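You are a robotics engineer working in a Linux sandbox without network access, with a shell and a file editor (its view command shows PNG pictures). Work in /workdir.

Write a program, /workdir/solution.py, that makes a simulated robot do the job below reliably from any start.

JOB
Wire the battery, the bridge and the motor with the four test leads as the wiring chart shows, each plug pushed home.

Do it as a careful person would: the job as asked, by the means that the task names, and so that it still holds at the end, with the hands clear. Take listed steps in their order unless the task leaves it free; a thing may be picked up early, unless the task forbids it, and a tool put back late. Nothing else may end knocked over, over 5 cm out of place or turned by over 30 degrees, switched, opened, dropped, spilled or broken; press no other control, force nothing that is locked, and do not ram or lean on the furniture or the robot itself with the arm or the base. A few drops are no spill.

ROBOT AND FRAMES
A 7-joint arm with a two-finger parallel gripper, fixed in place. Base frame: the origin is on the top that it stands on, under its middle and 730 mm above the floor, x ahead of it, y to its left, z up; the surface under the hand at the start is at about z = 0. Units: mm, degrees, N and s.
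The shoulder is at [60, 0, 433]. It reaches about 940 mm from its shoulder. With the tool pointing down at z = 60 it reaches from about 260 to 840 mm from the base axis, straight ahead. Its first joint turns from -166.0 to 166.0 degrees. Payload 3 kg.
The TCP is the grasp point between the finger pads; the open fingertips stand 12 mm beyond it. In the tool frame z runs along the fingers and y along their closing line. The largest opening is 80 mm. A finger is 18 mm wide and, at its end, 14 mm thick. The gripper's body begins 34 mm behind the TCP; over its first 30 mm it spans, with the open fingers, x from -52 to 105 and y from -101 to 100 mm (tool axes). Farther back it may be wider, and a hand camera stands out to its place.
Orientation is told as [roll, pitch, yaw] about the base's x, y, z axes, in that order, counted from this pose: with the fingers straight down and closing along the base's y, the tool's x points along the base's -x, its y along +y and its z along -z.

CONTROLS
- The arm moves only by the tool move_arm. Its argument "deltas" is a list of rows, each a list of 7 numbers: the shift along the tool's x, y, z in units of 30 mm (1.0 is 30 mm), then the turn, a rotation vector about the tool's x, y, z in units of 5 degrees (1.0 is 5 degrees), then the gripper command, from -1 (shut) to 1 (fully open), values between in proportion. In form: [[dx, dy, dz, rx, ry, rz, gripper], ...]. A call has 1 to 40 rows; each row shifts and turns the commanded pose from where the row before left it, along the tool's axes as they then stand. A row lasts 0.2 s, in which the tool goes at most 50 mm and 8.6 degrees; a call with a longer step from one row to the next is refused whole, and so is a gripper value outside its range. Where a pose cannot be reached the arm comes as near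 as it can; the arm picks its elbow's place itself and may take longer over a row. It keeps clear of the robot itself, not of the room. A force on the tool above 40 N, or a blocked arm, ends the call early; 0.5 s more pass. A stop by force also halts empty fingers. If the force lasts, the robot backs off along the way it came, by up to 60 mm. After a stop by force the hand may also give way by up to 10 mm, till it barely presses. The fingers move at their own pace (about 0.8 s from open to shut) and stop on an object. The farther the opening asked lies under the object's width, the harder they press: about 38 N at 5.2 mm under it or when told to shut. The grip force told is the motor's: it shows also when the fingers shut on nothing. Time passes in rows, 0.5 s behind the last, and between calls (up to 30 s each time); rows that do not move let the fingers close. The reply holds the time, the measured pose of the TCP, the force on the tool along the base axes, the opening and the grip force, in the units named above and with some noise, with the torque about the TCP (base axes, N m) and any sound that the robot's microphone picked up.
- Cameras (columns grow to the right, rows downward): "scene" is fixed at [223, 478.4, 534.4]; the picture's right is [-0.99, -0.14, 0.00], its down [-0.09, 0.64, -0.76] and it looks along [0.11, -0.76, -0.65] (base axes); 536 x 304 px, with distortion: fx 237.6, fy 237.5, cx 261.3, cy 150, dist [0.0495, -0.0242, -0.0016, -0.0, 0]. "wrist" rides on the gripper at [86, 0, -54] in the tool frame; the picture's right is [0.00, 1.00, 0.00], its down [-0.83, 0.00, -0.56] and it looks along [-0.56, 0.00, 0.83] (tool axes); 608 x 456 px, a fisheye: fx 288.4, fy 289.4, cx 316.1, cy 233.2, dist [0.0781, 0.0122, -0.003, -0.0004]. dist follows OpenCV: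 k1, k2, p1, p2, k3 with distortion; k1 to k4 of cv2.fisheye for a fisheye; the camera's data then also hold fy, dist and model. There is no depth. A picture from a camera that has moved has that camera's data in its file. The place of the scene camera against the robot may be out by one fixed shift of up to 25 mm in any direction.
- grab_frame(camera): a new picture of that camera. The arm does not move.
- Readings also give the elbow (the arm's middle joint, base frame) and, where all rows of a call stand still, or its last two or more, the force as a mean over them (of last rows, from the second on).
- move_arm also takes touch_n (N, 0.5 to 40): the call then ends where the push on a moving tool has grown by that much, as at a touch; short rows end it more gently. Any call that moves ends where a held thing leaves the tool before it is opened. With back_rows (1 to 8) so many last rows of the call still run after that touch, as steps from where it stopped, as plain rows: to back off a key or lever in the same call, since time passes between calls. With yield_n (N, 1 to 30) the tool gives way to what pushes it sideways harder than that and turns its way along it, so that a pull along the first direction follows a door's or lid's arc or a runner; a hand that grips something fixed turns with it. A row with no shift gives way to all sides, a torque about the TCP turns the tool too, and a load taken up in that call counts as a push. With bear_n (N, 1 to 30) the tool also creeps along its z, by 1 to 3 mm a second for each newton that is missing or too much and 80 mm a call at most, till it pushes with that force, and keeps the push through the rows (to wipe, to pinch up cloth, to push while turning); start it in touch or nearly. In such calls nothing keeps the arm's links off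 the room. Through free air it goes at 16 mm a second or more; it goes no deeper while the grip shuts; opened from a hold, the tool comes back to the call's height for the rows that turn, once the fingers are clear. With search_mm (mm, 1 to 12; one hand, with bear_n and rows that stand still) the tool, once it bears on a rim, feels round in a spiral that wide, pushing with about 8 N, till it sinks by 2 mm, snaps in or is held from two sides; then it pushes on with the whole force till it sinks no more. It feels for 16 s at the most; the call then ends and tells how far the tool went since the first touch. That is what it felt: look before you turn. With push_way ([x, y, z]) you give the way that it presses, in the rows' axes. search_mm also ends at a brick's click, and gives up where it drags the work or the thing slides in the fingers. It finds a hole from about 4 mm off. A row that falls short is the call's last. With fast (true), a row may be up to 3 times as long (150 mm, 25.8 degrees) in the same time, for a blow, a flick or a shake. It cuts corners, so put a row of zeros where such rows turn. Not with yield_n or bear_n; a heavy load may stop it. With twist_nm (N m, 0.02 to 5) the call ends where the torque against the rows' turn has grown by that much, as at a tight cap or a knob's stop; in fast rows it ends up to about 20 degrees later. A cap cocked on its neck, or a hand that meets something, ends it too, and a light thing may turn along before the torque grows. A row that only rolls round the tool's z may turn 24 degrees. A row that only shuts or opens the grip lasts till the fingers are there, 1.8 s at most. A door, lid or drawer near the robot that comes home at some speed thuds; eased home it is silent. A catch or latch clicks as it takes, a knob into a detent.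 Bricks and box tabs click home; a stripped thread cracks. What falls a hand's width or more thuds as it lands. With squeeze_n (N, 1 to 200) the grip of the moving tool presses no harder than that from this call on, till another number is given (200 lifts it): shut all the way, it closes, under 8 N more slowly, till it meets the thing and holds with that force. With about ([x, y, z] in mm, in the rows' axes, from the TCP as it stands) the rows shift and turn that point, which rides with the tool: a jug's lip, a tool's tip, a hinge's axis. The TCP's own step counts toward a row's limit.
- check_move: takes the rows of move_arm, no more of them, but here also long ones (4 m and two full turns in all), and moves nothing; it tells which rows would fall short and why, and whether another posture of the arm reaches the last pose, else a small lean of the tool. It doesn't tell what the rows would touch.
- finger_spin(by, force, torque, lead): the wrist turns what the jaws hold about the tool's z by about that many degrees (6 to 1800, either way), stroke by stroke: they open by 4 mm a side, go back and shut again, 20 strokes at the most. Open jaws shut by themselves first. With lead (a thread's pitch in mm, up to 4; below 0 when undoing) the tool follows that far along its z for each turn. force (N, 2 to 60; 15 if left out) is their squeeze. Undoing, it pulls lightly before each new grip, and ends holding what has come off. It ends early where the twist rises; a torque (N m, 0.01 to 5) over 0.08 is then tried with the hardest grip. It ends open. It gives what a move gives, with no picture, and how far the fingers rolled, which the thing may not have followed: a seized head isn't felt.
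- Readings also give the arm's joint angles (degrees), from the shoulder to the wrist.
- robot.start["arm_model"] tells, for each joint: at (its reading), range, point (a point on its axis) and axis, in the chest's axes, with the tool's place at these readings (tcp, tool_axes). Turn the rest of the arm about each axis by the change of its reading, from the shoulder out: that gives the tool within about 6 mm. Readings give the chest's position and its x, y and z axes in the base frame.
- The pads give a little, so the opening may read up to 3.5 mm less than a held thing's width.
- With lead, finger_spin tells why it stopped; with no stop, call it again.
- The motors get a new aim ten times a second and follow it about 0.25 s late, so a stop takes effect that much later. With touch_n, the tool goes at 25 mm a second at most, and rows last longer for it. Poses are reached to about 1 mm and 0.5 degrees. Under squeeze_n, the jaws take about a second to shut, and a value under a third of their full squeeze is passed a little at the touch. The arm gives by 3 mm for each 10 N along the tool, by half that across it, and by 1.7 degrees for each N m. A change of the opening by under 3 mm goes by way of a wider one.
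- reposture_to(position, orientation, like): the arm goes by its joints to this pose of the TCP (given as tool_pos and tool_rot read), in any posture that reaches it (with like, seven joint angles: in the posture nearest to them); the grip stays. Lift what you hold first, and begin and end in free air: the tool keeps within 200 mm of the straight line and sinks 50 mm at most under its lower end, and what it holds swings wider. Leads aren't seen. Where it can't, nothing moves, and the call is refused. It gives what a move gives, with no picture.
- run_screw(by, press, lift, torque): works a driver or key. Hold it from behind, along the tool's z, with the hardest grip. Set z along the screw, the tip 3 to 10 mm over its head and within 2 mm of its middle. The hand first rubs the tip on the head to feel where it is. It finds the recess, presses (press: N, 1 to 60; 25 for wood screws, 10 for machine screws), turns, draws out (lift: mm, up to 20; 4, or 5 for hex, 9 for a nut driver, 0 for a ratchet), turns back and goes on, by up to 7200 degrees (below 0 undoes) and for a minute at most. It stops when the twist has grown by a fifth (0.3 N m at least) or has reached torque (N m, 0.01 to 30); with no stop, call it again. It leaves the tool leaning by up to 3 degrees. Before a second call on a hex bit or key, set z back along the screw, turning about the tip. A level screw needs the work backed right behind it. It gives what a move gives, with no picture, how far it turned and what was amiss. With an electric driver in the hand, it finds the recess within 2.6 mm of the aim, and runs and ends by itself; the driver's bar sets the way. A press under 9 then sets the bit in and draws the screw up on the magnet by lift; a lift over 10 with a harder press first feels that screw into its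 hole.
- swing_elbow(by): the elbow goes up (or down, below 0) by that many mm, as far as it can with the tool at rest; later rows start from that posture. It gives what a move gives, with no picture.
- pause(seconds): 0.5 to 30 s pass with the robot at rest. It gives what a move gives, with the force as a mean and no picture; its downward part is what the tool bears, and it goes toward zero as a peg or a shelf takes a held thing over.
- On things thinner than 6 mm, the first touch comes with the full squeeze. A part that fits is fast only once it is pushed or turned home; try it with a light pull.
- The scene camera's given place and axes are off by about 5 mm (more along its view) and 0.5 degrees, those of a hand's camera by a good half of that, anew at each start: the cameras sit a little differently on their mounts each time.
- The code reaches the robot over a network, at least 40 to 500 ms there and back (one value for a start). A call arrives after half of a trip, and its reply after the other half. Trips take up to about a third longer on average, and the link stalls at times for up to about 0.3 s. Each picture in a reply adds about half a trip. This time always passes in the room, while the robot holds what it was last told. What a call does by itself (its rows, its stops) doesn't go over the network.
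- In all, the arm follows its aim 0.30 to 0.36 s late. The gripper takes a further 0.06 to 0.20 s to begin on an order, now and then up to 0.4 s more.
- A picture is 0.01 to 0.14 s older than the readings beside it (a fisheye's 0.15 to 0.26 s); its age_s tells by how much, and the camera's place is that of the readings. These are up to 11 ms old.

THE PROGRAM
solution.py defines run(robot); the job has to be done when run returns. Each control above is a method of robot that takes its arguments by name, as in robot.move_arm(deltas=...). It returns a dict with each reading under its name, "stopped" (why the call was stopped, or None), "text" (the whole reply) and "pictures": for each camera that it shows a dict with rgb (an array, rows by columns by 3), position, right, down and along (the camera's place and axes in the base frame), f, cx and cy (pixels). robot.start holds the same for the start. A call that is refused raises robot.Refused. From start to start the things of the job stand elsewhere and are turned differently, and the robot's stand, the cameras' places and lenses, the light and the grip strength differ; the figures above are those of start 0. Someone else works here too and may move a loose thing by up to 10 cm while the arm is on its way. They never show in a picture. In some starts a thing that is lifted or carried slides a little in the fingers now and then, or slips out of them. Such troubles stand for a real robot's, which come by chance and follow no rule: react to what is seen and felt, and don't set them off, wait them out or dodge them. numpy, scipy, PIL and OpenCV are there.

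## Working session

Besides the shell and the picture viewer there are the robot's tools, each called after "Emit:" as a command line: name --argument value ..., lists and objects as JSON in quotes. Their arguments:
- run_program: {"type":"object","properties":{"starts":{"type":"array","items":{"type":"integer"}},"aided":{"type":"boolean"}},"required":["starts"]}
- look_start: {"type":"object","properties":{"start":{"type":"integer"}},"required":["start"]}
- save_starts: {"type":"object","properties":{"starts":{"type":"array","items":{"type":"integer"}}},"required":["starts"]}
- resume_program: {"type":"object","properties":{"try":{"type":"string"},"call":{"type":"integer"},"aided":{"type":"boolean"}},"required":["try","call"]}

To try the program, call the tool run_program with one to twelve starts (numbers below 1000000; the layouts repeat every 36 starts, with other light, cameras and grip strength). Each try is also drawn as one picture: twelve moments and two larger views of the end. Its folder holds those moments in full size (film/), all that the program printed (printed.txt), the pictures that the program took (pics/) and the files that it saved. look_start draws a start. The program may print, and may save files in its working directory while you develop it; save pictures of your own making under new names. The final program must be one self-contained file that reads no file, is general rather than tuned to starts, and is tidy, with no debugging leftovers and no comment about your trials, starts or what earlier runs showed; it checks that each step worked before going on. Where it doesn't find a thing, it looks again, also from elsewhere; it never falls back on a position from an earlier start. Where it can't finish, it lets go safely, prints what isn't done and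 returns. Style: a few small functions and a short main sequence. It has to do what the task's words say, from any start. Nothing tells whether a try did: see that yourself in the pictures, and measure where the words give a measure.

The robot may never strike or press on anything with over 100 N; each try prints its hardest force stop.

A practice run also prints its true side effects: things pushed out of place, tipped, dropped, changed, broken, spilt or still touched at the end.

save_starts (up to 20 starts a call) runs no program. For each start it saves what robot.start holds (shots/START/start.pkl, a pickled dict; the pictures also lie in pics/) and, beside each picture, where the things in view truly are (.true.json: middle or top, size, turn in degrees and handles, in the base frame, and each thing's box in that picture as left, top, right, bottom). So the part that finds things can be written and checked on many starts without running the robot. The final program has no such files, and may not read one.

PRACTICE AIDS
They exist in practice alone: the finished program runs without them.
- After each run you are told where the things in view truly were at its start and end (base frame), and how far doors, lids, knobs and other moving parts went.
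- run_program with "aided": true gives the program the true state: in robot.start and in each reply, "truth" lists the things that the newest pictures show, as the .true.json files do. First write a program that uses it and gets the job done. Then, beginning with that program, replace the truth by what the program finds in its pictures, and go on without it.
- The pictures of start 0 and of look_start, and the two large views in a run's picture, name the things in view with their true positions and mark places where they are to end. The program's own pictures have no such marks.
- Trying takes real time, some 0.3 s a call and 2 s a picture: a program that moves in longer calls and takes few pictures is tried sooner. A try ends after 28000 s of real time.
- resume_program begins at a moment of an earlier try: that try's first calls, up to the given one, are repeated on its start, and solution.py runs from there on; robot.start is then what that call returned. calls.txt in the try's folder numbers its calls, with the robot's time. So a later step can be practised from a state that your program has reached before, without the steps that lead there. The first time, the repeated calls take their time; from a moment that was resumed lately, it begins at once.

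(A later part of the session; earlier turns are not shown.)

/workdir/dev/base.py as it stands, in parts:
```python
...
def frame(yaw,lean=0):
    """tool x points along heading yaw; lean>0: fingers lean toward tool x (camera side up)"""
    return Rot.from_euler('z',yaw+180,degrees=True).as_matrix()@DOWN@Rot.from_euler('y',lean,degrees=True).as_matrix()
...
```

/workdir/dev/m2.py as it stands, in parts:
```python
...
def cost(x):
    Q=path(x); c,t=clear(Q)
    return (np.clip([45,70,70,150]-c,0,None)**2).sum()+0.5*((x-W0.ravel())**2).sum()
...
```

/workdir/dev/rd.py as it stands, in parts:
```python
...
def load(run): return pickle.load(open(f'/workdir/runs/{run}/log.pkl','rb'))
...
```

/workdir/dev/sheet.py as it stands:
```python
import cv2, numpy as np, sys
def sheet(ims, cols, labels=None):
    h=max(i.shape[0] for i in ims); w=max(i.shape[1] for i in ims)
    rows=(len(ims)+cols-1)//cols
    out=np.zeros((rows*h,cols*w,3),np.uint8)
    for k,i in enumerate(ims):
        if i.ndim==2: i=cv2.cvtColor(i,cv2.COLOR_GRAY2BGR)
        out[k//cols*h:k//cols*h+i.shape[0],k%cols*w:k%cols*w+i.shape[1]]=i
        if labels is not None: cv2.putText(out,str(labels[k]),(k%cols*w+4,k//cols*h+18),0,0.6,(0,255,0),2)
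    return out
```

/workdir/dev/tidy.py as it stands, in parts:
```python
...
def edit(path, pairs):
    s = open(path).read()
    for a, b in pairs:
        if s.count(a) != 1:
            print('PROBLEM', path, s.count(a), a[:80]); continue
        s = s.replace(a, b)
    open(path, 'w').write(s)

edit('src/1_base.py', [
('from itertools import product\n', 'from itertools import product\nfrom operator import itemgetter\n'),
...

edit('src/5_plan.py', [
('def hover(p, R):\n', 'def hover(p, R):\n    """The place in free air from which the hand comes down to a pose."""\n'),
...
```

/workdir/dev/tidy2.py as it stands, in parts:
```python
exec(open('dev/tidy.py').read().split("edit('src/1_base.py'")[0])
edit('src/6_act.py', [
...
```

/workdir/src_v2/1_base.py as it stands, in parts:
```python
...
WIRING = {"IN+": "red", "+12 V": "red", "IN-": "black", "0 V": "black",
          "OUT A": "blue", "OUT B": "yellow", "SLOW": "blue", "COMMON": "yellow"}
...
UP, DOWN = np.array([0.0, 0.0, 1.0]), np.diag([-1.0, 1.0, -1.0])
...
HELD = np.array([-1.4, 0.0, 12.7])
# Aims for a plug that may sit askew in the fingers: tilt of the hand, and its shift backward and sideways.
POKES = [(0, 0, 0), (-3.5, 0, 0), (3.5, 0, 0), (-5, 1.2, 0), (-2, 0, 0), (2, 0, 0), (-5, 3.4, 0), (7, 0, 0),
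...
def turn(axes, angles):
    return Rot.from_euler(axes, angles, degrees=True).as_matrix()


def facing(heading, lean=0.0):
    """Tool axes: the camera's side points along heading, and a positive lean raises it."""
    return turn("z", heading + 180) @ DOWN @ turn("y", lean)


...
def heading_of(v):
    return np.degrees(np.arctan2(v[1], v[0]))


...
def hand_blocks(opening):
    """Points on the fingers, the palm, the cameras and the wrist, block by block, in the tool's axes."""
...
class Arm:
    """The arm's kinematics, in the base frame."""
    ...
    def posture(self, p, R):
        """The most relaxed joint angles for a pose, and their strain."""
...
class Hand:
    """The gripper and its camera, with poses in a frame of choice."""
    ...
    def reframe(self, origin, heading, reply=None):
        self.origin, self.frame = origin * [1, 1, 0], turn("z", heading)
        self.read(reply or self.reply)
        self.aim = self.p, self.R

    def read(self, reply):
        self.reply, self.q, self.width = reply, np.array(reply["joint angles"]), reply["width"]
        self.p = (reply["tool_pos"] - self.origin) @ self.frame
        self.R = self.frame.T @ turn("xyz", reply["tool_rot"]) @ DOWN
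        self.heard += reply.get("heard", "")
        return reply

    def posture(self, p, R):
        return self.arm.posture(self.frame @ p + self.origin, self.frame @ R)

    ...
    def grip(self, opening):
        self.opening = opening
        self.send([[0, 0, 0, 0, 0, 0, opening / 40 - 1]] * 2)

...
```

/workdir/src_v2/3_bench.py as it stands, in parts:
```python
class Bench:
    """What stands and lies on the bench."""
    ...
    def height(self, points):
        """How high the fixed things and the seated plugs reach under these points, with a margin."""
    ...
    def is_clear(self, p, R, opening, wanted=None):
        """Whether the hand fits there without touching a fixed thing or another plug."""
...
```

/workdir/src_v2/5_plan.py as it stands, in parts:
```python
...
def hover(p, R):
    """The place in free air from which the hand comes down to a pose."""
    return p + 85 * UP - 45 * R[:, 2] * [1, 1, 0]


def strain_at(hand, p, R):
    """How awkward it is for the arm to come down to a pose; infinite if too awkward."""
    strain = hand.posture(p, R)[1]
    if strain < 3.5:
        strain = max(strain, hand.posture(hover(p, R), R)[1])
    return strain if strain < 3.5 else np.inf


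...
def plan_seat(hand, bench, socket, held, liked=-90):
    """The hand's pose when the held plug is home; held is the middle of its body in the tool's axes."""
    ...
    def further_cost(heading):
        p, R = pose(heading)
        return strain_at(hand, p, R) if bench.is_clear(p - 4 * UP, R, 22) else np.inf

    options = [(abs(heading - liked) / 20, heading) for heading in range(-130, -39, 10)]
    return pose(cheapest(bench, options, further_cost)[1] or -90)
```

```bash
cd /workdir/runs/025_start127; sed -n '/^== COMMON/,$p' trace.txt | head -110 | cut -c1-260
```

```text
== COMMON
244 556.5 repo  [257.9,-672.6,217.7] [12.4,-9.6,2.3] F[0.2,1.2,0.1] w22.3/0 q[-77,48,0,77,12,66,-86]  
245 558.5 repo  [243.9,-631.6,252.0] [0.1,28.1,0.1] F[-0.2,0.1,0.6] w22.3/0 q[-65,37,-3,91,-27,65,-53]  
246 grab_frame {'camera': 'wrist'} taken
247 561.5 repo  [140.8,-461.8,274.8] [-0.1,8.0,0.2] F[-0.2,-0.3,-0.6] w22.3/0 q[-76,2,-2,142,-13,38,-69]  
248 grab_frame {'camera': 'wrist'} taken
plugs yel[ 272 -305    6]-95/0.90
pick [ 272. -305.    6.] -95 0 0 3.2
249 566.2 repo  [118.4,-498.6,101.2] [-0.1,45.0,-5.3] F[-0.3,-0.5,0.9] w22.3/0 q[-67,40,-6,118,-47,55,-28]  
250 567.5 move2  [118.3,-498.6,101.3] [-0.1,44.9,-5.2] F[-0.3,0.2,0.2] w22.3/0 q[-67,40,-6,118,-47,55,-28]  {'mean force': [0.31, -0.05, 0.23]}
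251 grab_frame {'camera': 'wrist'} taken
close [0.2 0.7 0. ] 0 0.88
252 569.9 move5  [86.7,-495.9,42.2] [-0.1,44.9,-5.3] F[-1.4,-0.3,0.8] w22.3/0 q[-68,48,-8,115,-50,49,-25]  
253 572.8 move10 {'touch_n': 5} [86.5,-495.6,16.1] [-0.1,44.9,-5.2] F[-0.3,0.3,0.1] w22.3/0 q[-68,52,-8,113,-50,47,-24]  
254 574.3 move2  [87.1,-496.0,16.2] [-0.1,44.9,-5.2] F[1.4,-0.8,-0.2] w11.2/42 q[-68,52,-8,113,-50,48,-24]  {'mean force': [0.15, -0.12, 0.26]}
255 576.6 move6  [86.9,-495.8,129.8] [0.0,44.9,-5.2] F[-0.8,-0.6,0.5] w11.2/42 q[-68,34,-8,122,-48,54,-30]  
256 578.8 repo  [214.0,-625.9,139.3] [13.6,5.8,-2.8] F[0.4,-0.3,-0.7] w11.2/42 q[-78,48,3,89,-4,58,-70]  
257 581.0 repo  [341.7,-756.3,148.8] [0.0,-45.1,0.1] F[-0.2,0.4,-0.4] w11.2/42 q[-85,71,16,54,38,54,-104]  
258 582.5 move3  [373.0,-757.0,122.8] [0.1,-45.0,0.1] F[0.5,0.0,-0.5] w11.2/42 q[-82,79,15,44,37,54,-101]  
259 584.2 move2  [373.6,-757.0,98.9] [0.1,-45.0,0.1] F[0.6,0.6,0.1] w11.2/42 q[-81,84,15,38,36,55,-100]  
260 585.9 move4 {'touch_n': 8} [364.4,-759.5,87.8] [0.0,-45.0,0.2] F[1.1,0.7,-0.6] w11.2/42 q[-80,89,15,30,35,58,-100]  
261 589.4 move14 {'touch_n': 4} [362.9,-758.2,77.9] [-0.1,-45.1,0.2] F[0.5,0.0,0.7] w11.2/42 q[-87,95,40,29,6,56,-94] stopped in row 14: the force on the tool changed by as much as was ask {'stopped in row 14': "the force on the tool changed by as much as was 
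262 590.8 move23 {'touch_n': 8} [364.2,-758.2,79.7] [0.0,-45.0,0.1] F[0.1,0.1,0.3] w11.2/42 q[-87,94,40,29,6,56,-94]  {'out of reach, approached as far as the arm can': 'row 2 (row 2: the arm is stretched; short by 4.0 mm and 0.0 degrees)'}
brush -0.8
263 592.5 move4 {'touch_n': 15} [373.8,-756.3,82.5] [0.0,-45.0,0.1] F[-0.2,-0.4,0.6] w11.2/42 q[-88,94,43,31,3,55,-93]  
264 593.6 move1  [373.5,-756.4,80.7] [0.0,-45.0,0.1] F[-0.6,0.7,-0.2] w11.2/42 q[-87,95,43,28,3,56,-93]  
265 596.8 move11 {'touch_n': 9} [373.3,-755.2,73.0] [-0.8,-45.0,0.5] F[3.2,-4.7,-0.5] w11.2/42 q[-87,95,42,30,3,54,-94] stopped in row 11: the force on the tool changed by as much as was ask {'stopped in row 11': "the force on the tool changed by as much as wa
266 599.3 move13 {'touch_n': 20} [373.1,-754.9,70.0] [-1.1,-45.2,0.7] F[4.9,-6.0,4.2] w11.2/42 q[-86,95,38,29,9,54,-95]  {'out of reach, approached as far as the arm can': 'row 8 (row 8: the arm is stretched; short by 3.0 mm and 0.0 degrees)'}
push 0 0 0 10.1 7.1 
267 600.8 move2  [370.2,-754.0,79.5] [-0.2,-44.7,0.2] F[0.7,-0.7,0.6] w11.2/42 q[-89,90,38,38,9,52,-95]  
268 602.6 move3 {'touch_n': 15} [374.9,-755.9,84.1] [-0.1,-48.4,0.3] F[0.0,-1.0,-0.3] w11.2/42 q[-87,94,40,31,10,55,-96]  
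269 603.9 move1  [372.5,-756.6,82.5] [-0.1,-48.4,0.3] F[0.1,-0.2,-0.7] w11.2/42 q[-87,95,40,29,10,56,-96]  
270 607.0 move11 {'touch_n': 9} [370.6,-754.8,73.6] [-0.6,-48.4,0.6] F[-0.8,-4.2,2.8] w11.2/42 q[-86,95,38,28,13,56,-98]  
271 610.9 move14 {'touch_n': 20} [370.5,-754.8,67.8] [-1.7,-48.8,1.2] F[4.7,-6.5,15.5] w11.2/42 q[-86,98,42,24,9,56,-98]  
push -3.5 0 0 10.7 4.9 
272 613.3 move2  [370.6,-754.8,67.8] [-1.6,-48.7,1.2] F[-0.2,0.1,0.6] w22.1/0 q[-85,98,42,24,9,56,-98]  {'mean force': [-0.03, -0.19, 0.16]}
273 614.6 move2 {'touch_n': 8} [369.9,-748.9,59.3] [0.4,-45.9,0.1] F[-0.3,-3.6,0.0] w22.6/2 q[-86,95,37,30,11,55,-97]  {'out of reach, approached as far as the arm can': 'row 2 (row 2: the arm is stretched; short by 4.0 mm and 2.0 degrees)'}
274 616.1 move2  [367.5,-753.0,61.4] [-0.6,-45.8,0.1] F[-2.0,-10.4,2.5] w11.2/42 q[-86,95,37,30,11,54,-97]  {'mean force': [-1.49, -9.26, 1.62]}
275 618.6 move8 {'touch_n': 28} [368.2,-753.5,61.6] [-0.8,-45.8,0.2] F[-5.1,-8.7,7.1] w11.2/42 q[-84,97,36,24,12,56,-96]  {'out of reach, approached as far as the arm can': 'row 8 (row 8: joint 2 at its end (1 is at the shoulder); short by 3.0 mm and 0.0 degre
harder -1.3 
276 621.4 move2  [368.3,-754.0,61.6] [-1.0,-45.9,0.2] F[1.1,0.0,-0.2] w21.9/0 q[-84,97,36,26,12,55,-96]  {'mean force': [0.06, -0.37, 0.02]}
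277 623.3 move10  [347.8,-751.6,69.7] [1.0,-45.4,0.0] F[-0.7,0.1,0.3] w21.9/0 q[-76,99,-7,14,57,67,-99]  {'out of reach, approached as far as the arm can': 'row 5 (row 5: joint 2 at its end (1 is at the shoulder); short by 8.0 mm and 0.0 degrees)'}
278 625.8 repo  [271.5,-756.8,184.2] [-0.1,-44.9,-0.1] F[0.5,-0.3,0.1] w21.9/0 q[-87,63,8,63,45,58,-110]  
279 628.1 move7  [302.5,-756.9,99.0] [-0.1,-44.8,0.0] F[0.0,-0.5,0.3] w21.9/0 q[-84,76,9,51,44,56,-110]  
280 grab_frame {'camera': 'wrist'} taken
281 630.3 move3  [303.0,-773.9,98.9] [0.0,-44.8,-0.1] F[0.9,0.1,0.1] w21.9/0 q[-84,86,8,33,42,62,-104]  
282 grab_frame {'camera': 'wrist'} taken
283 632.8 move5  [303.5,-738.6,97.9] [-0.1,-44.9,-0.1] F[0.1,-0.1,0.7] w21.9/0 q[-85,71,10,61,46,52,-113]  
284 grab_frame {'camera': 'wrist'} taken
285 635.4 move7  [301.0,-775.9,98.9] [-0.2,-45.0,0.2] F[-0.2,-0.5,1.2] w21.9/0 q[-86,91,18,26,30,64,-100]  {'out of reach, approached as far as the arm can': 'row 6 (row 6: the arm is stretched; short by 9.0 mm and 0.0 degrees)'}
286 grab_frame {'camera': 'wrist'} taken
287 638.2 move7  [304.5,-719.6,98.3] [-0.2,-45.0,0.2] F[-0.6,-0.3,-0.2] w21.9/0 q[-92,68,21,70,37,45,-112]  
288 grab_frame {'camera': 'wrist'} taken
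height COMMON [5.  5.5 4.7 5.5 4.7] -0.4
289 641.1 move7  [273.1,-720.8,183.3] [-0.2,-44.9,0.2] F[0.8,-0.4,-0.7] w21.9/0 q[-96,57,21,78,37,49,-110]  
TROUBLE high
290 642.8 repo  [272.1,-756.4,183.2] [0.1,-44.9,0.1] F[-0.6,0.6,0.5] w21.9/0 q[-87,63,8,63,45,59,-110]  
291 645.2 move7  [303.9,-756.3,98.5] [0.0,-44.9,0.1] F[-0.1,-0.1,0.6] w21.9/0 q[-84,76,9,50,44,56,-109]  
292 647.1 move2  [304.0,-756.2,98.8] [0.0,-44.9,0.1] F[-0.1,-0.1,0.3] w24.1/0 q[-84,76,9,51,44,56,-109]  {'mean force': [-0.21, -0.03, -0.05]}
293 653.1 move26 {'touch_n': 8} [364.6,-755.0,70.2] [0.0,-45.0,0.1] F[-0.2,0.7,0.7] w24.1/0 q[-79,92,14,27,37,58,-100]  {'out of reach, approached as far as the arm can': 'row 24 (row 24: the arm is stretched; short by 4.0 mm and 0.0 degrees)'}
294 655.8 move9  [304.0,-756.9,98.9] [0.0,-44.9,0.1] F[-0.4,-0.4,0.0] w24.1/0 q[-85,77,10,50,43,56,-109]  
TROUBLE the plug in COMMON cannot be reached
295 657.3 move2  [304.2,-756.8,98.6] [0.0,-44.9,0.1] F[-0.1,0.4,0.1] w30.1/0 q[-85,77,10,50,43,56,-109]  {'mean force': [0.22, -0.19, 0.04]}
296 659.0 move4  [305.2,-756.6,150.8] [0.1,-44.9,0.0] F[0.0,0.2,-0.2] w30.1/0 q[-86,69,10,58,44,56,-108]  
297 660.3 repo  [271.9,-756.7,183.6] [0.0,-44.9,0.0] F[0.1,-0.4,0.2] w30.1/0 q[-88,63,10,63,44,58,-109]  
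298 662.6 move7  [303.1,-756.7,98.5] [0.0,-44.9,0.1] F[-0.5,-0.4,-0.7] w30.1/0 q[-85,77,11,50,43,56,-109]  
299 grab_frame {'camera': 'wrist'} taken
300 664.6 move3  [303.6,-774.7,98.8] [0.1,-44.8,0.1] F[0.2,-0.9,-0.1] w30.1/0 q[-83,90,8,25,41,65,-102]  
301 grab_frame {'camera': 'wrist'} taken
302 667.1 move5  [302.2,-738.6,98.3] [0.0,-45.0,0.0] F[0.4,0.1,-0.4] w30.1/0 q[-86,71,10,61,46,52,-113]  
303 grab_frame {'camera': 'wrist'} taken
304 669.8 move7  [303.4,-774.7,99.2] [0.0,-44.7,0.2] F[-0.8,-0.8,0.2] w30.1/0 q[-83,91,9,25,39,65,-101]  {'out of reach, approached as far as the arm can': 'row 6 (row 6: the arm is stretched; short by 10.0 mm and 0.0 degrees)'}
305 grab_frame {'camera': 'wrist'} taken
306 672.6 move7  [303.8,-720.8,99.0] [-0.1,-45.0,0.2] F[-1.4,0.1,0.8] w30.1/0 q[-87,67,13,68,46,49,-116]  
307 grab_frame {'camera': 'wrist'} taken
height COMMON [5.2 5.5 5.  5.2 4.7] -0.4
308 675.5 move7  [271.8,-720.7,184.3] [-0.1,-45.0,0.2] F[0.6,0.2,0.8] w30.1/0 q[-90,55,12,77,46,53,-114]  
TROUBLE high
309 677.2 repo  [272.0,-756.2,183.0] [0.1,-45.0,0.2] F[-0.9,0.0,-0.3] w30.1/0 q[-87,63,8,63,45,59,-110]  
310 679.5 move7  [303.8,-757.9,97.9] [0.0,-45.0,0.2] F[0.2,-0.1,0.0] w30.1/0 q[-84,77,9,49,44,56,-109]  
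311 681.0 move2  [303.8,-757.8,97.5] [0.0,-45.0,0.2] F[1.3,0.3,0.5] w24.2/0 q[-84,77,9,49,44,56,-109]  {'mean force': [0.13, -0.06, 0.08]}
312 686.7 move26 {'touch_n': 8} [364.1,-754.8,69.6] [-0.1,-45.0,0.2] F[-0.4,1.1,-0.3] w24.2/0 q[-82,93,23,27,26,57,-98]  {'out of reach, approached as far as the arm can': 'row 24 (row 24: the arm is stretched; short by 4.0 mm and 0.0 degrees)'}
313 689.4 move9  [304.7,-756.8,96.9] [-0.1,-45.0,0.2] F[-0.5,-0.6,0.0] w24.2/0 q[-91,78,23,51,29,52,-105]  
TROUBLE the plug in COMMON cannot be reached
314 690.9 move2  [304.9,-757.0,96.8] [0.0,-45.0,0.2] F[-0.2,-0.1,0.7] w30.1/0 q[-91,79,23,51,29,53,-105]  {'mean force': [-0.12, 0.07, -0.21]}
315 692.7 move4  [305.5,-756.9,149.0] [0.0,-45.0,0.1] F[0.1,-0.5,-0.2] w30.1/0 q[-93,71,23,58,30,52,-104]  
316 694.2 repo  [272.0,-756.4,183.9] [0.0,-44.9,0.0] F[0.3,-0.3,0.9] w30.1/0 q[-88,63,8,63,45,58,-110]  
317 696.5 move7  [303.7,-757.0,99.0] [0.1,-44.9,0.0] F[-0.5,-0.4,-0.3] w30.1/0 q[-84,77,9,50,44,56,-109]  
318 grab_frame {'camera': 'wrist'} taken
319 698.6 move3  [303.3,-774.4,98.5] [0.1,-44.8,0.0] F[0.0,-0.3,0.0] w30.1/0 q[-83,88,9,30,41,63,-103]  
320 grab_frame {'camera': 'wrist'} taken
321 701.0 move5  [303.1,-738.4,99.2] [0.0,-44.9,-0.1] F[0.0,-0.1,0.1] w30.1/0 q[-85,71,10,61,46,52,-113]  
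322 grab_frame {'camera': 'wrist'} taken
323 703.6 move7  [302.9,-774.4,97.7] [0.1,-44.8,0.0] F[-0.7,-1.0,0.0] w30.1/0 q[-84,91,11,24,37,65,-101]  {'out of reach, approached as far as the arm can': 'row 6 (row 6: the arm is stretched; short by 9.0 mm and 0.0 degrees)'}
324 grab_frame {'camera': 'wrist'} taken
325 706.4 move7  [303.1,-721.2,99.2] [0.1,-44.9,0.0] F[1.3,0.2,-0.1] w30.1/0 q[-88,67,14,68,45,49,-115]  
326 grab_frame {'camera': 'wrist'} taken
height COMMON [5.  5.7 5.  5.7 4.7] -0.4
327 709.2 move7  [272.1,-721.7,183.3] [0.2,-44.9,0.0] F[-0.8,0.3,0.3] w30.1/0 q[-91,56,13,77,45,53,-113]  
TROUBLE high
328 710.9 repo  [271.8,-756.5,183.5] [0.2,-44.9,0.0] F[0.1,0.6,0.4] w30.1/0 q[-88,63,8,62,45,59,-110]  
329 713.2 move7  [304.7,-756.5,99.3] [0.2,-44.9,0.1] F[-0.6,-0.3,0.5] w30.1/0 q[-84,77,9,50,44,56,-109]  
330 714.8 move2  [304.7,-756.1,98.7] [0.2,-44.9,0.0] F[-0.6,0.1,-0.1] w24.2/0 q[-84,77,9,50,44,56,-109]  {'mean force': [-0.01, 0.11, 0.06]}
331 720.7 move26 {'touch_n': 8} [367.7,-754.0,69.3] [0.0,-44.9,0.0] F[0.0,0.4,0.0] w24.2/0 q[-81,93,21,28,29,57,-99]  {'out of reach, approached as far as the arm can': 'row 25 (row 25: the arm is stretched; short by 4.0 mm and 0.0 degrees)'}
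332 723.4 move9  [303.3,-756.6,97.4] [0.1,-44.9,0.0] F[-0.2,0.4,-0.3] w24.2/0 q[-90,78,21,51,31,53,-106]  
TROUBLE the plug in COMMON cannot be reached
333 724.9 move2  [303.3,-756.7,97.5] [0.1,-44.8,0.0] F[-0.1,1.2,-0.2] w30.2/0 q[-90,78,21,51,31,53,-106]  {'mean force': [-0.06, 0.06, -0.18]}
334 726.6 move4  [303.5,-757.6,149.2] [0.1,-44.8,0.0] F[-0.7,0.8,0.9] w30.2/0 q[-92,70,21,58,32,53,-104]  
335 728.1 repo  [271.3,-756.9,183.5] [0.1,-44.9,0.0] F[1.4,0.2,0.5] w30.2/0 q[-87,63,8,63,45,59,-110]  
336 730.4 move7  [302.6,-757.2,98.9] [0.2,-44.9,0.1] F[-0.7,0.3,0.5] w30.2/0 q[-84,77,9,50,44,56,-109]  
```

```bash
cd /workdir/dev; cat r2.py; ls ../shots | wc -l; cat > r4.py <<'EOF'
from rd import *
import types
np.set_printoptions(suppress=True,linewidth=200,precision=1)
log=load('025_start127'); k=[k for n,k,r in log if 'sockets' in k][-1]
start=log[0][2]; print(start['chest position'], start['arm_model']['range'])
hand=Hand(types.SimpleNamespace(start=start)); hand.reframe(k['origin'],heading_of(k['frame'][:,0]))
bench=Bench(k['sockets'],-hand.origin@hand.frame,hand.frame); bench.seated=dict.fromkeys(k['seated']); print(bench.seated, bench.base)
for h in range(-180,-39,10):
    R=facing(h,-45); p=bench.sockets['COMMON']+15*UP-R@HELD
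    q,s=hand.posture(p,R); print(h,round(s,2),q,bench.is_clear(p-4*UP,R,22),round(hand.posture(hover(p,R),R)[1],2), round(hand.posture(p-6.5*UP,R)[1],2))
EOF
python r4.py
```

```text
from rd import *
lay=pickle.load(open('lay.pkl','rb'))
X=np.array([0,42,168,210,252,294,408,450,492,534.])
class F(Hand):
    def __init__(s,st,o,h): s.arm=Arm(st); s.origin,s.frame=o,turn('z',h)
for s,(o,h,T) in lay.items():
    st=pickle.load(open(f'../shots/{s}/start.pkl','rb')); hand=F(st,o,h)
    bench=Bench(np.c_[X,0*X,0*X+40],-o@hand.frame,hand.frame); bench.clutter=lambda *a:0
    bench.plugs=[Plug(c,p*[1,1,0]+6*UP,way(a),1) for c,p,a in T]; out=[]
    for p in bench.plugs:
        if gap(p.centre,bench.base)<380 or gap(p.centre,bench.base)>680:
            out.append(f'{p.colour[:3]}{gap(p.centre,bench.base):.0f}:{plan_grip(hand,bench,p,LEANING)[0]:.0f}/{plan_shift(hand,bench,p)[0]:.0f}')
    if out: print(s,*out)
36
[-0.1, 0.3, 433.0] [[-164.0, 164.0], [-99.0, 99.0], [-164.0, 164.0], [6.0, 174.0], [-164.0, 164.0], [-33.0, 179.0], [-209.0, 119.0]]
{'SLOW': None, 'IN+': None, 'OUT A': None, '0 V': None, '+12 V': None, 'IN-': None, 'OUT B': None} [-222.4 -381.9    0. ]
-180 0.66 [-57.8  76.1 -18.6  62.7 -61.4   6.   93.3] False 0.6 0.72
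-170 0.66 [-51.2  78.9 -21.5  70.2   6.9  -8.5  24.9] False 0.45 0.75
-160 0.48 [-63.   76.9  -4.4  70.2   5.6 -11.8   1.7] False 0.53 0.54
-150 0.51 [-75.7  77.5  10.3  69.9 -12.  -10.9  -4.9] False 0.5 0.58
-140 0.63 [-70.6  76.2  12.5  60.6  72.5   3.6 -93.5] False 0.47 0.72
-130 0.52 [-71.2  74.9   9.1  61.4  72.2  14.  -98.9] False 0.47 0.59
-120 0.49 [-75.5  75.5  12.2  60.7  61.4  21.6 -99.9] False 0.37 0.58
-110 0.78 [ -78.1   77.6   13.5   56.5   52.2   30.9 -100.6] False 0.29 0.98
-100 2.6 [-82.3  83.   19.9  47.8  36.6  40.4 -98.9] False 0.23 3.19
-90 inf [ -33.3   97.   -99.4   90.5 -162.   114.4 -105.5] False 0.75 inf
-80 inf [ -81.1   84.7   15.2   38.6   33.2   60.9 -108.1] True inf inf
-70 inf [ -81.8   83.1   14.9   38.1   29.2   68.3 -113.3] True inf inf
-60 inf [ -82.    82.4   14.    37.6   25.7   75.4 -118.9] True inf inf
-50 inf [ -81.6   82.    12.6   36.9   22.5   82.4 -125.3] True inf inf
-40 inf [ -80.5   81.7   10.7   36.6   19.6   88.7 -132.7] True inf inf
```

```bash
cd /workdir/dev; cat > r5.py <<'EOF'
from rd import *
np.set_printoptions(suppress=True,linewidth=200,precision=1)
lay=pickle.load(open('lay.pkl','rb'))
X=np.array([0,42,168,210,252,294,408,450,492,534.])
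class F(Hand):
    def __init__(s,st,o,h): s.arm=Arm(st); s.origin,s.frame=o,turn('z',h)
def overlap(bench,p,R,op):
    pts=p+np.concatenate(hand_blocks(op))@R.T
    return (bench.height(pts)-pts[:,2]).max()
HS=range(-130,-59,10)
print(list(HS))
first=True
for s,(o,h,T) in lay.items():
    st=pickle.load(open(f'../shots/{s}/start.pkl','rb')); hand=F(st,o,h)
    bench=Bench(np.c_[X,0*X,0*X+40],-o@hand.frame,hand.frame)
    for n in WIRING:
        res=[];ov=[]
        for hd in HS:
            R=facing(hd,-45); p=bench.sockets[n]+15*UP-R@HELD
            res.append(max(hand.posture(p-4*UP,R)[1],hand.posture(hover(p,R),R)[1])); ov.append(overlap(bench,p-4*UP,R,22))
        res,ov=np.array(res),np.array(ov)
        if first: print('overlap',n,ov)
        best=np.where(ov<0,res,np.inf).min()
        if best>2: print(s,n,(o+hand.frame@bench.sockets[n]).round(),res)
        bench.seated[n]=None
    first=False
EOF
python r5.py
```

```text
[-130, -120, -110, -100, -90, -80, -70, -60]
overlap IN+ [-3.1 -3.1 -3.1 -3.1 -3.1 -3.1 -3.1 -3.1]
overlap +12 V [85.4 -3.1 85.4 -3.1 -3.1 -3.1 -3.1 -3.1]
overlap IN- [28.5 32.3 28.5 24.3 15.8 -3.1 -3.1 -3.1]
overlap 0 V [28.5 32.3 28.5 24.3 15.8 -3.1 -3.1 10.2]
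overlap OUT A [28.5 32.3 28.5 24.3 15.8 -3.1 -3.1 -3.1]
overlap OUT B [28.5 32.3 28.5 24.3 15.8 -3.1 -3.1 -3.1]
overlap SLOW [-3.1 -3.1 -3.1 -3.1 -3.1 -3.1 -3.1 -3.1]
overlap COMMON [28.5 32.3 28.5 24.3 15.8 -3.1 -3.1 -3.1]
1 +12 V [214. 283.  40.] [inf inf inf 6.4 3.7 3.  2.4 1.8]
3 COMMON [ 778. -305.   40.] [0.6 0.5 0.4 0.3 0.5 3.6 inf inf]
4 COMMON [ 332. -755.   40.] [0.5 0.4 0.4 0.7 4.1 inf inf inf]
5 +12 V [226. 180.  40.] [inf inf inf inf 8.5 3.4 3.  2.3]
5 0 V [268. 180.  40.] [inf inf inf inf 3.3 2.6 2.  1.4]
7 COMMON [247. 822.  40.] [1.1 1.3 2.  4.7 inf inf inf inf]
8 COMMON [267. 805.  40.] [ 0.8  0.7  1.   2.2 11.4  inf  inf  inf]
9 +12 V [214. 243.  40.] [inf inf inf inf inf 3.7 2.8 2.2]
10 +12 V [221. 183.  40.] [inf inf inf inf inf 3.6 3.1 2.5]
10 0 V [263. 183.  40.] [inf inf inf inf 4.3 2.7 2.1 1.5]
11 COMMON [770. 380.  40.] [ 0.6  0.5  0.4  0.4  1.5 13.3  inf  inf]
13 COMMON [ 802. -268.   40.] [0.6 0.5 0.4 0.3 0.6 4.3 inf inf]
14 +12 V [224. 283.  40.] [inf inf inf 4.7 3.5 2.8 2.2 1.6]
15 COMMON [ 297. -768.   40.] [ 0.5  0.4  0.4  1.5 13.5  inf  inf  inf]
16 COMMON [755. 382.  40.] [0.7 0.5 0.4 0.3 0.4 2.2 inf inf]
17 COMMON [267. 810.  40.] [0.9 0.9 1.3 3.1 inf inf inf inf]
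18 +12 V [214. 178.  40.] [inf inf inf inf inf 3.7 3.9 2.7]
18 0 V [256. 178.  40.] [inf inf inf inf 5.4 2.9 2.3 1.7]
21 +12 V [330.  20.  40.] [inf inf inf inf inf 4.1 2.7 2.1]
22 COMMON [280. 842.  40.] [ 6.4 11.3  inf  inf  inf  inf  inf  inf]
24 +12 V [218. 285.  40.] [inf inf inf 4.9 3.5 2.9 2.3 1.7]
28 COMMON [263. 805.  40.] [0.8 0.7 0.8 1.7 6.2 inf inf inf]
29 COMMON [ 377. -718.   40.] [0.7 0.5 0.4 0.3 0.4 2.8 inf inf]
30 COMMON [260. 805.  40.] [0.7 0.7 0.8 1.8 7.2 inf inf inf]
32 COMMON [264. 812.  40.] [0.9 1.  1.4 3.3 inf inf inf inf]
34 COMMON [ 345. -795.   40.] [1.4 2.3 5.8 inf inf inf inf inf]
35 COMMON [268. 808.  40.] [ 0.8  0.8  1.   2.2 10.   inf  inf  inf]
```

```bash
cd /workdir/dev; cat lay.py; python - <<'EOF'
import json,glob
for s in (12,13,15,16,17,19,22):
    T={}
    for f in glob.glob(f'/workdir/shots/{s}/pics/*.true.json'):
        d=json.load(open(f)); d=d if isinstance(d,list) else d.get('things',d)
        for t in d:
            T[(t['name'],tuple(round(v) for v in t['centre']))]=1
    print(s,[k for k in T if 'chart' in k[0] or 'red test plug' in k[0]])
EOF
```

```text
from rd import *
import json
np.set_printoptions(suppress=True,linewidth=200,precision=0)
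out={}
for s in range(36):
    st=pickle.load(open(f'../shots/{s}/start.pkl','rb'))
    score,motor,h=max((find_motor(Picture(d)) for d in st['pictures'].values()),key=lambda f:f[0])
    if score<0.1: print(s,'-'); continue
    F=turn('z',h); o=motor*[1,1,0]-471*way(h)
    T={}
    for f in('scene','wrist'):
        for t in json.load(open(f'../shots/{s}/pics/000_{f}.true.json'))['things']:
            if 'plug' in t['name']: T[tuple(t['centre'])]=(t['name'].split()[0],(np.array(t['centre'])-o)@F,(t['yaw']+90-h+180)%360-180)
    base=-o@F; out[s]=(o,h,list(T.values()))
    print(s,base[:2].round().astype(int),round(h),*[f"{c[:3]}:"+'/'.join(f'{p[0]:.0f},{p[1]:.0f}' for cc,p,a in T.values() if cc==c)+'@'+str([round(a) for cc,p,a in T.values() if cc==c][:1]) for c in COLOURS])
pickle.dump(out,open('lay.pkl','wb'))
12 [('red test plug', (396, -155, 6)), ('red test plug', (426, -127, 6)), ('wiring chart', (697, 99, 133))]
13 [('red test plug', (376, -207, 6)), ('red test plug', (394, -169, 6))]
15 [('red test plug', (45, -452, 6)), ('red test plug', (83, -433, 6)), ('wiring chart', (460, -444, 133))]
16 [('red test plug', (485, 194, 6)), ('red test plug', (466, 232, 6))]
17 [('red test plug', (178, 517, 6)), ('red test plug', (141, 538, 6)), ('wiring chart', (-79, 714, 133))]
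19 [('red test plug', (159, -477, 6)), ('red test plug', (200, -481, 6))]
22 [('red test plug', (239, 434, 6)), ('red test plug', (204, 458, 6)), ('wiring chart', (-30, 783, 133))]
```

```bash
cd /workdir; cat > dev/tidy3.py <<'EOF'
exec(open('dev/tidy.py').read().split("edit('src/1_base.py'")[0])
edit('src/5_plan.py', [
('''        return strain_at(hand, p, R) if bench.is_clear(p - 4 * UP, R, 22) else np.inf

    options''', '''        crowding = 0 if bench.is_clear(p - 4 * UP, R, 22) else SNUG.get(heading, np.inf)
        return crowding + strain_at(hand, p, R)

    options'''),
])
edit('src/1_base.py', [
('''# Aims for a plug''', '''# Headings at which the fingers only just fit beside the next socket's plug, and what they cost.
SNUG = {-90: 2, -100: 2.5, -110: 4}
# Aims for a plug'''),
])
EOF
python dev/tidy3.py
cat > dev/res.py <<'EOF'
# append a hook to solution.py that restores the bench of an earlier try: res.py RUN CALL
from rd import *
log=load(sys.argv[1]); k=[k for n,k,r in log[:int(sys.argv[2])+8] if 'sockets' in k][-1]
open('/workdir/solution.py','a').write(f'''
def find_bench(hand):
    hand.mount=np.array({k['mount'].tolist()}); hand.reframe(np.array({k['origin'].tolist()}),{heading_of(k['frame'][:,0])})
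    bench=Bench(np.array({k['sockets'].tolist()}),-hand.origin@hand.frame,hand.frame)
    for n in {[n for n in WIRING if n in k['seated']]}: bench.seated[n]=plan_seat(hand,bench,n,HELD); bench.heights[n]=0; bench.snapped[n]=True; bench.checked.add(n)
    hand.grip(22)
    return bench
_wu=wire_up
def wire_up(hand,bench):
    if bench.checked: _wu(hand,bench)
    else: bench.checked.update(WIRING)
{sys.argv[3] if len(sys.argv)>3 else ''}
''')
EOF
sh dev/build.sh; cd dev; python res.py 025_start127 243 'SNUG={-110:0}'; tail -14 ../solution.py | cut -c1-150
```

```text
        r.say('real',_tm.time()-r.t)
        _pk.dump(r.log,open('log.pkl','wb'))

def find_bench(hand):
    hand.mount=np.array([-2.067050177748518, 1.0389615003631063, -1.653802307854356, 0.05425838143764977, -0.36161296956345795, -0.06588251504665944])
    bench=Bench(np.array([[0.0, 0.0, 40.72779484244501], [42.04298850613813, -0.03612453221324915, 40.72779484244501], [168.29585762730665, -0.0576238
    for n in ['IN+', '+12 V', 'IN-', '0 V', 'OUT A', 'OUT B', 'SLOW']: bench.seated[n]=plan_seat(hand,bench,n,HELD); bench.heights[n]=0; bench.snapped
    hand.grip(22)
    return bench
_wu=wire_up
def wire_up(hand,bench):
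    if bench.checked: _wu(hand,bench)
    else: bench.checked.update(WIRING)
SNUG={-110:0}
```

Emit:
resume_program --try "025_start127" --call 243 --aided true

```text
start 127: the program ran to its end; ended at 656 s after 58 calls; force stops 0; side effects: none; picture: runs/026_start127/film.png
truly, at the start (base frame, mm): red test lead middle [193.0, -359.0, 2.0]; red test plug middle [159.0, -477.0, 6.0], turned 174.0 degrees; red test plug middle [200.0, -481.0, 6.0], turned 174.0 degrees; black test lead middle [282.0, -278.0, 2.0]; black test plug middle [252.0, -397.0, 6.0], turned 176.0 degrees; black test plug middle [293.0, -400.0, 6.0], turned 176.0 degrees; blue test lead middle [190.0, -672.0, 3.0]; blue test plug middle [131.0, -565.0, 6.0], turned 19.0 degrees; blue test plug middle [172.0, -552.0, 6.0], turned 20.0 degrees; yellow test lead middle [221.0, -604.0, 3.0]; yellow test plug middle [262.0, -489.0, 6.0], turned -29.0 degrees; yellow test plug middle [299.0, -509.0, 6.0], turned -29.0 degrees; wiring chart middle [556.0, -484.0, 133.0], turned -86.0 degrees
truly, at the end (base frame, mm): red test lead middle [307.0, -333.0, 49.0]; red test plug middle [167.0, -267.0, 6.0], turned 89.0 degrees; red test plug middle [383.0, -390.0, 53.0], turned 130.0 degrees; black test lead middle [276.0, -386.0, 32.0]; black test plug middle [74.0, -361.0, 6.0], turned -67.0 degrees; black test plug middle [383.0, -432.0, 53.0], turned 130.0 degrees; blue test lead middle [367.0, -581.0, 56.0]; blue test plug middle [383.0, -714.0, 53.0], turned -90.0 degrees; blue test plug middle [386.0, -495.0, 47.0], turned -135.0 degrees; yellow test lead middle [387.0, -618.0, 74.0]; yellow test plug middle [383.0, -516.0, 53.0], turned 140.0 degrees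; yellow test plug middle [384.0, -756.0, 53.0], turned -108.0 degrees; wiring chart middle [556.0, -484.0, 133.0], turned -86.0 degrees
```

```bash
cd /workdir/runs/026_start127; cut -c1-230 trace.txt | sed -n 12,62p; python - <<'EOF'
import pickle
log=pickle.load(open('log.pkl','rb'))
for i,(n,k,r) in enumerate(log[:8]):
    if r.get('truth'): print(i,n,[(t['name'][:3],[round(v) for v in t['centre']]) for t in r['truth'] if 'plug' in t['name']])
EOF
```

```text
9 grab_frame {'camera': 'wrist'} taken
close [-0.1  0.6  0. ] 0 0.85
10 564.0 move5  [87.1,-492.7,41.9] [0.1,44.9,-4.8] F[-0.1,0.3,0.2] w21.7/0 q[-68,47,-8,116,-51,48,-24]  
11 566.9 move10 {'touch_n': 5} [86.9,-492.7,16.2] [0.1,44.9,-4.7] F[0.3,-0.1,0.3] w21.7/0 q[-68,52,-8,113,-51,47,-23]  
12 568.4 move2  [86.9,-492.8,16.1] [0.1,44.9,-4.7] F[0.4,-0.3,-0.4] w11.3/42 q[-68,52,-8,113,-51,47,-23]  {'mean force': [-0.13, 0.07, 0.07]}
13 grab_frame {'camera': 'wrist'} taken
14 571.1 move6  [86.8,-492.9,129.6] [0.1,44.9,-4.7] F[-0.3,-1.3,-0.5] w11.3/42 q[-68,34,-8,123,-49,54,-30]  
15 573.6 repo  [215.8,-617.3,139.0] [10.0,0.2,-9.9] F[0.5,0.1,-0.5] w11.3/42 q[-76,44,0,97,6,48,-71]  
16 576.0 repo  [344.2,-742.5,149.3] [0.0,-44.9,-19.6] F[0.0,0.0,-0.9] w11.3/42 q[-79,60,9,74,60,33,-105]  
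17 577.5 move3  [373.5,-752.9,123.7] [-0.2,-45.1,-19.9] F[0.2,-0.2,0.1] w11.3/42 q[-76,67,9,66,59,32,-102]  
18 578.8 move2  [373.6,-752.7,100.2] [-0.1,-45.1,-20.0] F[0.1,0.0,-0.2] w11.3/43 q[-76,71,9,62,59,32,-102]  
19 580.5 move4 {'touch_n': 8} [364.9,-757.1,87.7] [-0.1,-45.1,-19.9] F[0.3,-0.4,0.6] w11.3/42 q[-77,73,9,60,58,33,-102]  
20 grab_frame {'camera': 'wrist'} taken
21 584.3 move14 {'touch_n': 4} [365.3,-755.9,77.3] [-0.1,-45.2,-20.0] F[0.3,0.0,1.9] w11.3/42 q[-77,75,9,59,58,33,-103] stopped in row 13: the force on the tool changed by as much as was ask {'stopped in row 13': "the force on the
22 589.8 move23 {'touch_n': 8} [368.2,-761.0,78.4] [-0.1,-45.1,-19.9] F[-0.6,0.8,-0.8] w11.3/42 q[-76,76,9,56,57,34,-101]  
brush -1.4
23 591.7 move5 {'touch_n': 15} [374.0,-753.6,81.9] [0.2,-44.7,-19.6] F[0.6,0.1,0.4] w11.3/42 q[-76,74,9,59,57,33,-101]  
24 grab_frame {'camera': 'wrist'} taken
25 593.2 move1  [374.2,-753.2,80.9] [0.2,-44.7,-19.7] F[-0.1,0.1,-0.3] w11.3/42 q[-76,74,9,59,57,33,-101]  
26 595.8 move11 {'touch_n': 9} [374.2,-753.5,77.2] [0.2,-44.7,-19.7] F[-0.7,0.2,1.5] w11.3/42 q[-76,75,9,58,57,33,-101] stopped in row 9: the force on the tool changed by as much as was aske {'stopped in row 9': "the force on the 
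push 0 0 0 14.9 14.9 
27 597.0 move1  [372.9,-751.3,82.1] [0.2,-44.7,-19.7] F[-1.0,0.2,0.1] w11.3/42 q[-76,74,9,60,57,33,-102]  
28 598.1 move1 {'touch_n': 15} [373.4,-751.7,81.9] [-0.2,-48.4,-19.9] F[0.5,1.2,-0.2] w11.3/43 q[-78,74,13,60,61,32,-107]  
29 599.2 move1  [373.9,-753.7,80.7] [-0.2,-48.4,-19.9] F[0.2,0.2,0.5] w11.3/42 q[-78,75,13,59,60,32,-107]  
30 601.6 move11 {'touch_n': 9} [374.5,-753.9,75.9] [0.2,-48.5,-20.0] F[-0.5,0.4,1.3] w11.3/42 q[-78,76,12,58,60,32,-106] stopped in row 8: the force on the tool changed by as much as was aske {'stopped in row 8': "the force on the
push -3.5 0 0 13.6 13.6 
31 602.7 move1  [373.8,-754.6,83.2] [0.1,-48.5,-20.0] F[0.6,-0.2,-0.7] w11.3/42 q[-78,75,12,59,60,32,-106]  
32 604.1 move2 {'touch_n': 15} [374.0,-753.5,83.0] [-0.1,-41.5,-19.8] F[0.2,0.2,0.0] w11.3/42 q[-74,74,6,59,54,33,-97]  
33 605.2 move1  [373.5,-753.3,80.7] [-0.1,-41.5,-19.8] F[-0.1,-0.4,-0.4] w11.3/42 q[-74,74,6,59,54,33,-97]  
34 607.6 move11 {'touch_n': 9} [374.3,-753.3,77.8] [-0.1,-41.6,-19.8] F[0.0,-0.1,1.5] w11.3/42 q[-74,75,6,58,54,33,-97] stopped in row 9: the force on the tool changed by as much as was aske {'stopped in row 9': "the force on the 
push 3.5 0 0 15.5 15.5 
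35 608.8 move1  [373.9,-751.8,82.8] [-0.1,-41.5,-19.8] F[-0.4,-0.3,-0.6] w11.3/42 q[-74,73,7,60,55,32,-97]  
36 610.1 move2 {'touch_n': 15} [374.4,-753.6,82.1] [-0.2,-50.2,-19.6] F[0.1,0.4,-0.2] w11.3/42 q[-80,75,15,60,61,32,-109]  
37 611.2 move1  [375.2,-752.7,80.9] [-0.2,-50.2,-19.7] F[-0.2,0.2,-0.3] w11.3/42 q[-80,75,15,60,61,32,-109]  
38 614.2 move11 {'touch_n': 9} [373.8,-752.1,74.3] [-0.3,-50.1,-19.7] F[-1.9,0.2,-0.9] w11.3/42 q[-80,76,15,59,61,32,-109] stopped in row 11: the force on the tool changed by as much as was ask {'stopped in row 11': "the force on 
push -5 1.2 0 12.0 12.0 
39 615.5 move2  [378.4,-752.9,84.3] [-0.3,-50.0,-19.6] F[-0.7,0.3,-0.1] w11.3/42 q[-79,75,14,60,61,32,-109]  
40 617.0 move3 {'touch_n': 8} [384.1,-759.9,87.5] [0.1,-44.7,-19.9] F[0.0,-0.2,0.2] w11.3/42 q[-75,76,9,56,55,33,-98]  
41 grab_frame {'camera': 'wrist'} taken
42 621.0 move14 {'touch_n': 4} [383.5,-760.0,77.4] [0.0,-44.8,-19.9] F[-0.5,0.5,1.5] w11.3/41 q[-75,77,9,54,55,33,-99] stopped in row 14: the force on the tool changed by as much as was ask {'stopped in row 14': "the force on the 
43 626.5 move23 {'touch_n': 8} [384.1,-753.4,77.7] [0.0,-44.7,-19.9] F[-0.9,-1.4,0.1] w11.3/42 q[-75,76,10,57,56,32,-100]  
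brush -1.3
44 628.4 move5 {'touch_n': 15} [374.2,-752.2,81.6] [0.3,-47.2,-20.2] F[-1.0,0.3,0.0] w11.3/42 q[-78,74,12,60,58,32,-105]  
45 629.5 move1  [373.9,-753.7,79.7] [0.3,-47.2,-20.2] F[0.4,-0.7,-0.2] w11.3/42 q[-78,75,12,59,58,32,-104]  
46 632.6 move11 {'touch_n': 9} [375.1,-753.4,69.9] [0.7,-47.3,-20.3] F[-0.2,4.6,5.6] w11.3/42 q[-78,77,12,57,58,32,-104]  
47 635.6 move10 {'touch_n': 20} [375.0,-753.1,63.7] [0.6,-47.5,-20.2] F[-2.8,8.4,13.9] w11.3/42 q[-78,78,13,56,58,32,-105]  {'heard': 'snap'}
push -2 0 0 7.5 1.3 snap
48 637.9 move2  [374.9,-753.1,63.6] [0.6,-47.7,-20.1] F[0.1,0.1,0.0] w22.2/0 q[-78,78,13,56,58,32,-105]  {'mean force': [0.02, 0.15, 0.07]}
49 640.8 move10  [309.5,-729.6,91.4] [-0.4,-44.6,-19.9] F[-0.1,0.7,-0.2] w22.2/0 q[-84,64,14,76,60,30,-112]  
50 642.4 repo  [278.2,-718.8,183.5] [0.2,-45.0,-20.0] F[-0.2,-0.2,0.3] w22.2/0 q[-82,49,6,88,66,37,-112]  
51 644.7 move7  [307.3,-729.4,97.2] [0.2,-45.0,-19.9] F[0.1,0.4,-1.1] w22.2/0 q[-81,63,8,76,66,34,-114]  
0 start [('red', [167, -267, 6]), ('red', [383, -390, 53]), ('bla', [74, -361, 6]), ('bla', [383, -432, 53]), ('blu', [383, -714, 53]), ('blu', [386, -496, 47]), ('yel', [383, -516, 53]), ('yel', [77, -494, 6])]
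1 move_arm [('red', [167, -267, 6]), ('red', [383, -390, 53]), ('bla', [74, -361, 6]), ('bla', [383, -432, 53]), ('blu', [383, -714, 53]), ('blu', [386, -496, 47]), ('yel', [383, -516, 53]), ('yel', [77, -494, 6])]
2 reposture_to [('red', [167, -267, 6]), ('red', [383, -390, 53]), ('bla', [74, -361, 6]), ('bla', [383, -432, 53]), ('blu', [383, -714, 53]), ('blu', [386, -496, 47]), ('yel', [383, -516, 53]), ('yel', [77, -494, 6])]
3 reposture_to [('red', [167, -267, 6]), ('red', [383, -390, 53]), ('bla', [74, -361, 6]), ('bla', [383, -432, 53]), ('blu', [383, -714, 53]), ('blu', [386, -496, 47]), ('yel', [383, -516, 53]), ('yel', [77, -494, 6])]
4 grab_frame [('red', [167, -267, 6]), ('red', [383, -390, 53]), ('bla', [74, -361, 6]), ('bla', [383, -432, 53]), ('blu', [383, -714, 53]), ('blu', [386, -496, 47]), ('yel', [383, -516, 53]), ('yel', [77, -494, 6])]
5 reposture_to [('red', [167, -267, 6]), ('red', [383, -390, 53]), ('bla', [74, -361, 6]), ('bla', [383, -432, 53]), ('blu', [383, -714, 53]), ('blu', [386, -496, 47]), ('yel', [383, -516, 53]), ('yel', [77, -494, 6])]
6 grab_frame [('red', [167, -267, 6]), ('red', [383, -390, 53]), ('bla', [74, -361, 6]), ('bla', [383, -432, 53]), ('blu', [383, -714, 53]), ('blu', [386, -496, 47]), ('yel', [383, -516, 53]), ('yel', [77, -494, 6])]
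7 reposture_to [('red', [167, -267, 6]), ('red', [383, -390, 53]), ('bla', [74, -361, 6]), ('bla', [383, -432, 53]), ('blu', [383, -714, 53]), ('blu', [386, -496, 47]), ('yel', [383, -516, 53]), ('yel', [77, -494, 6])]
```

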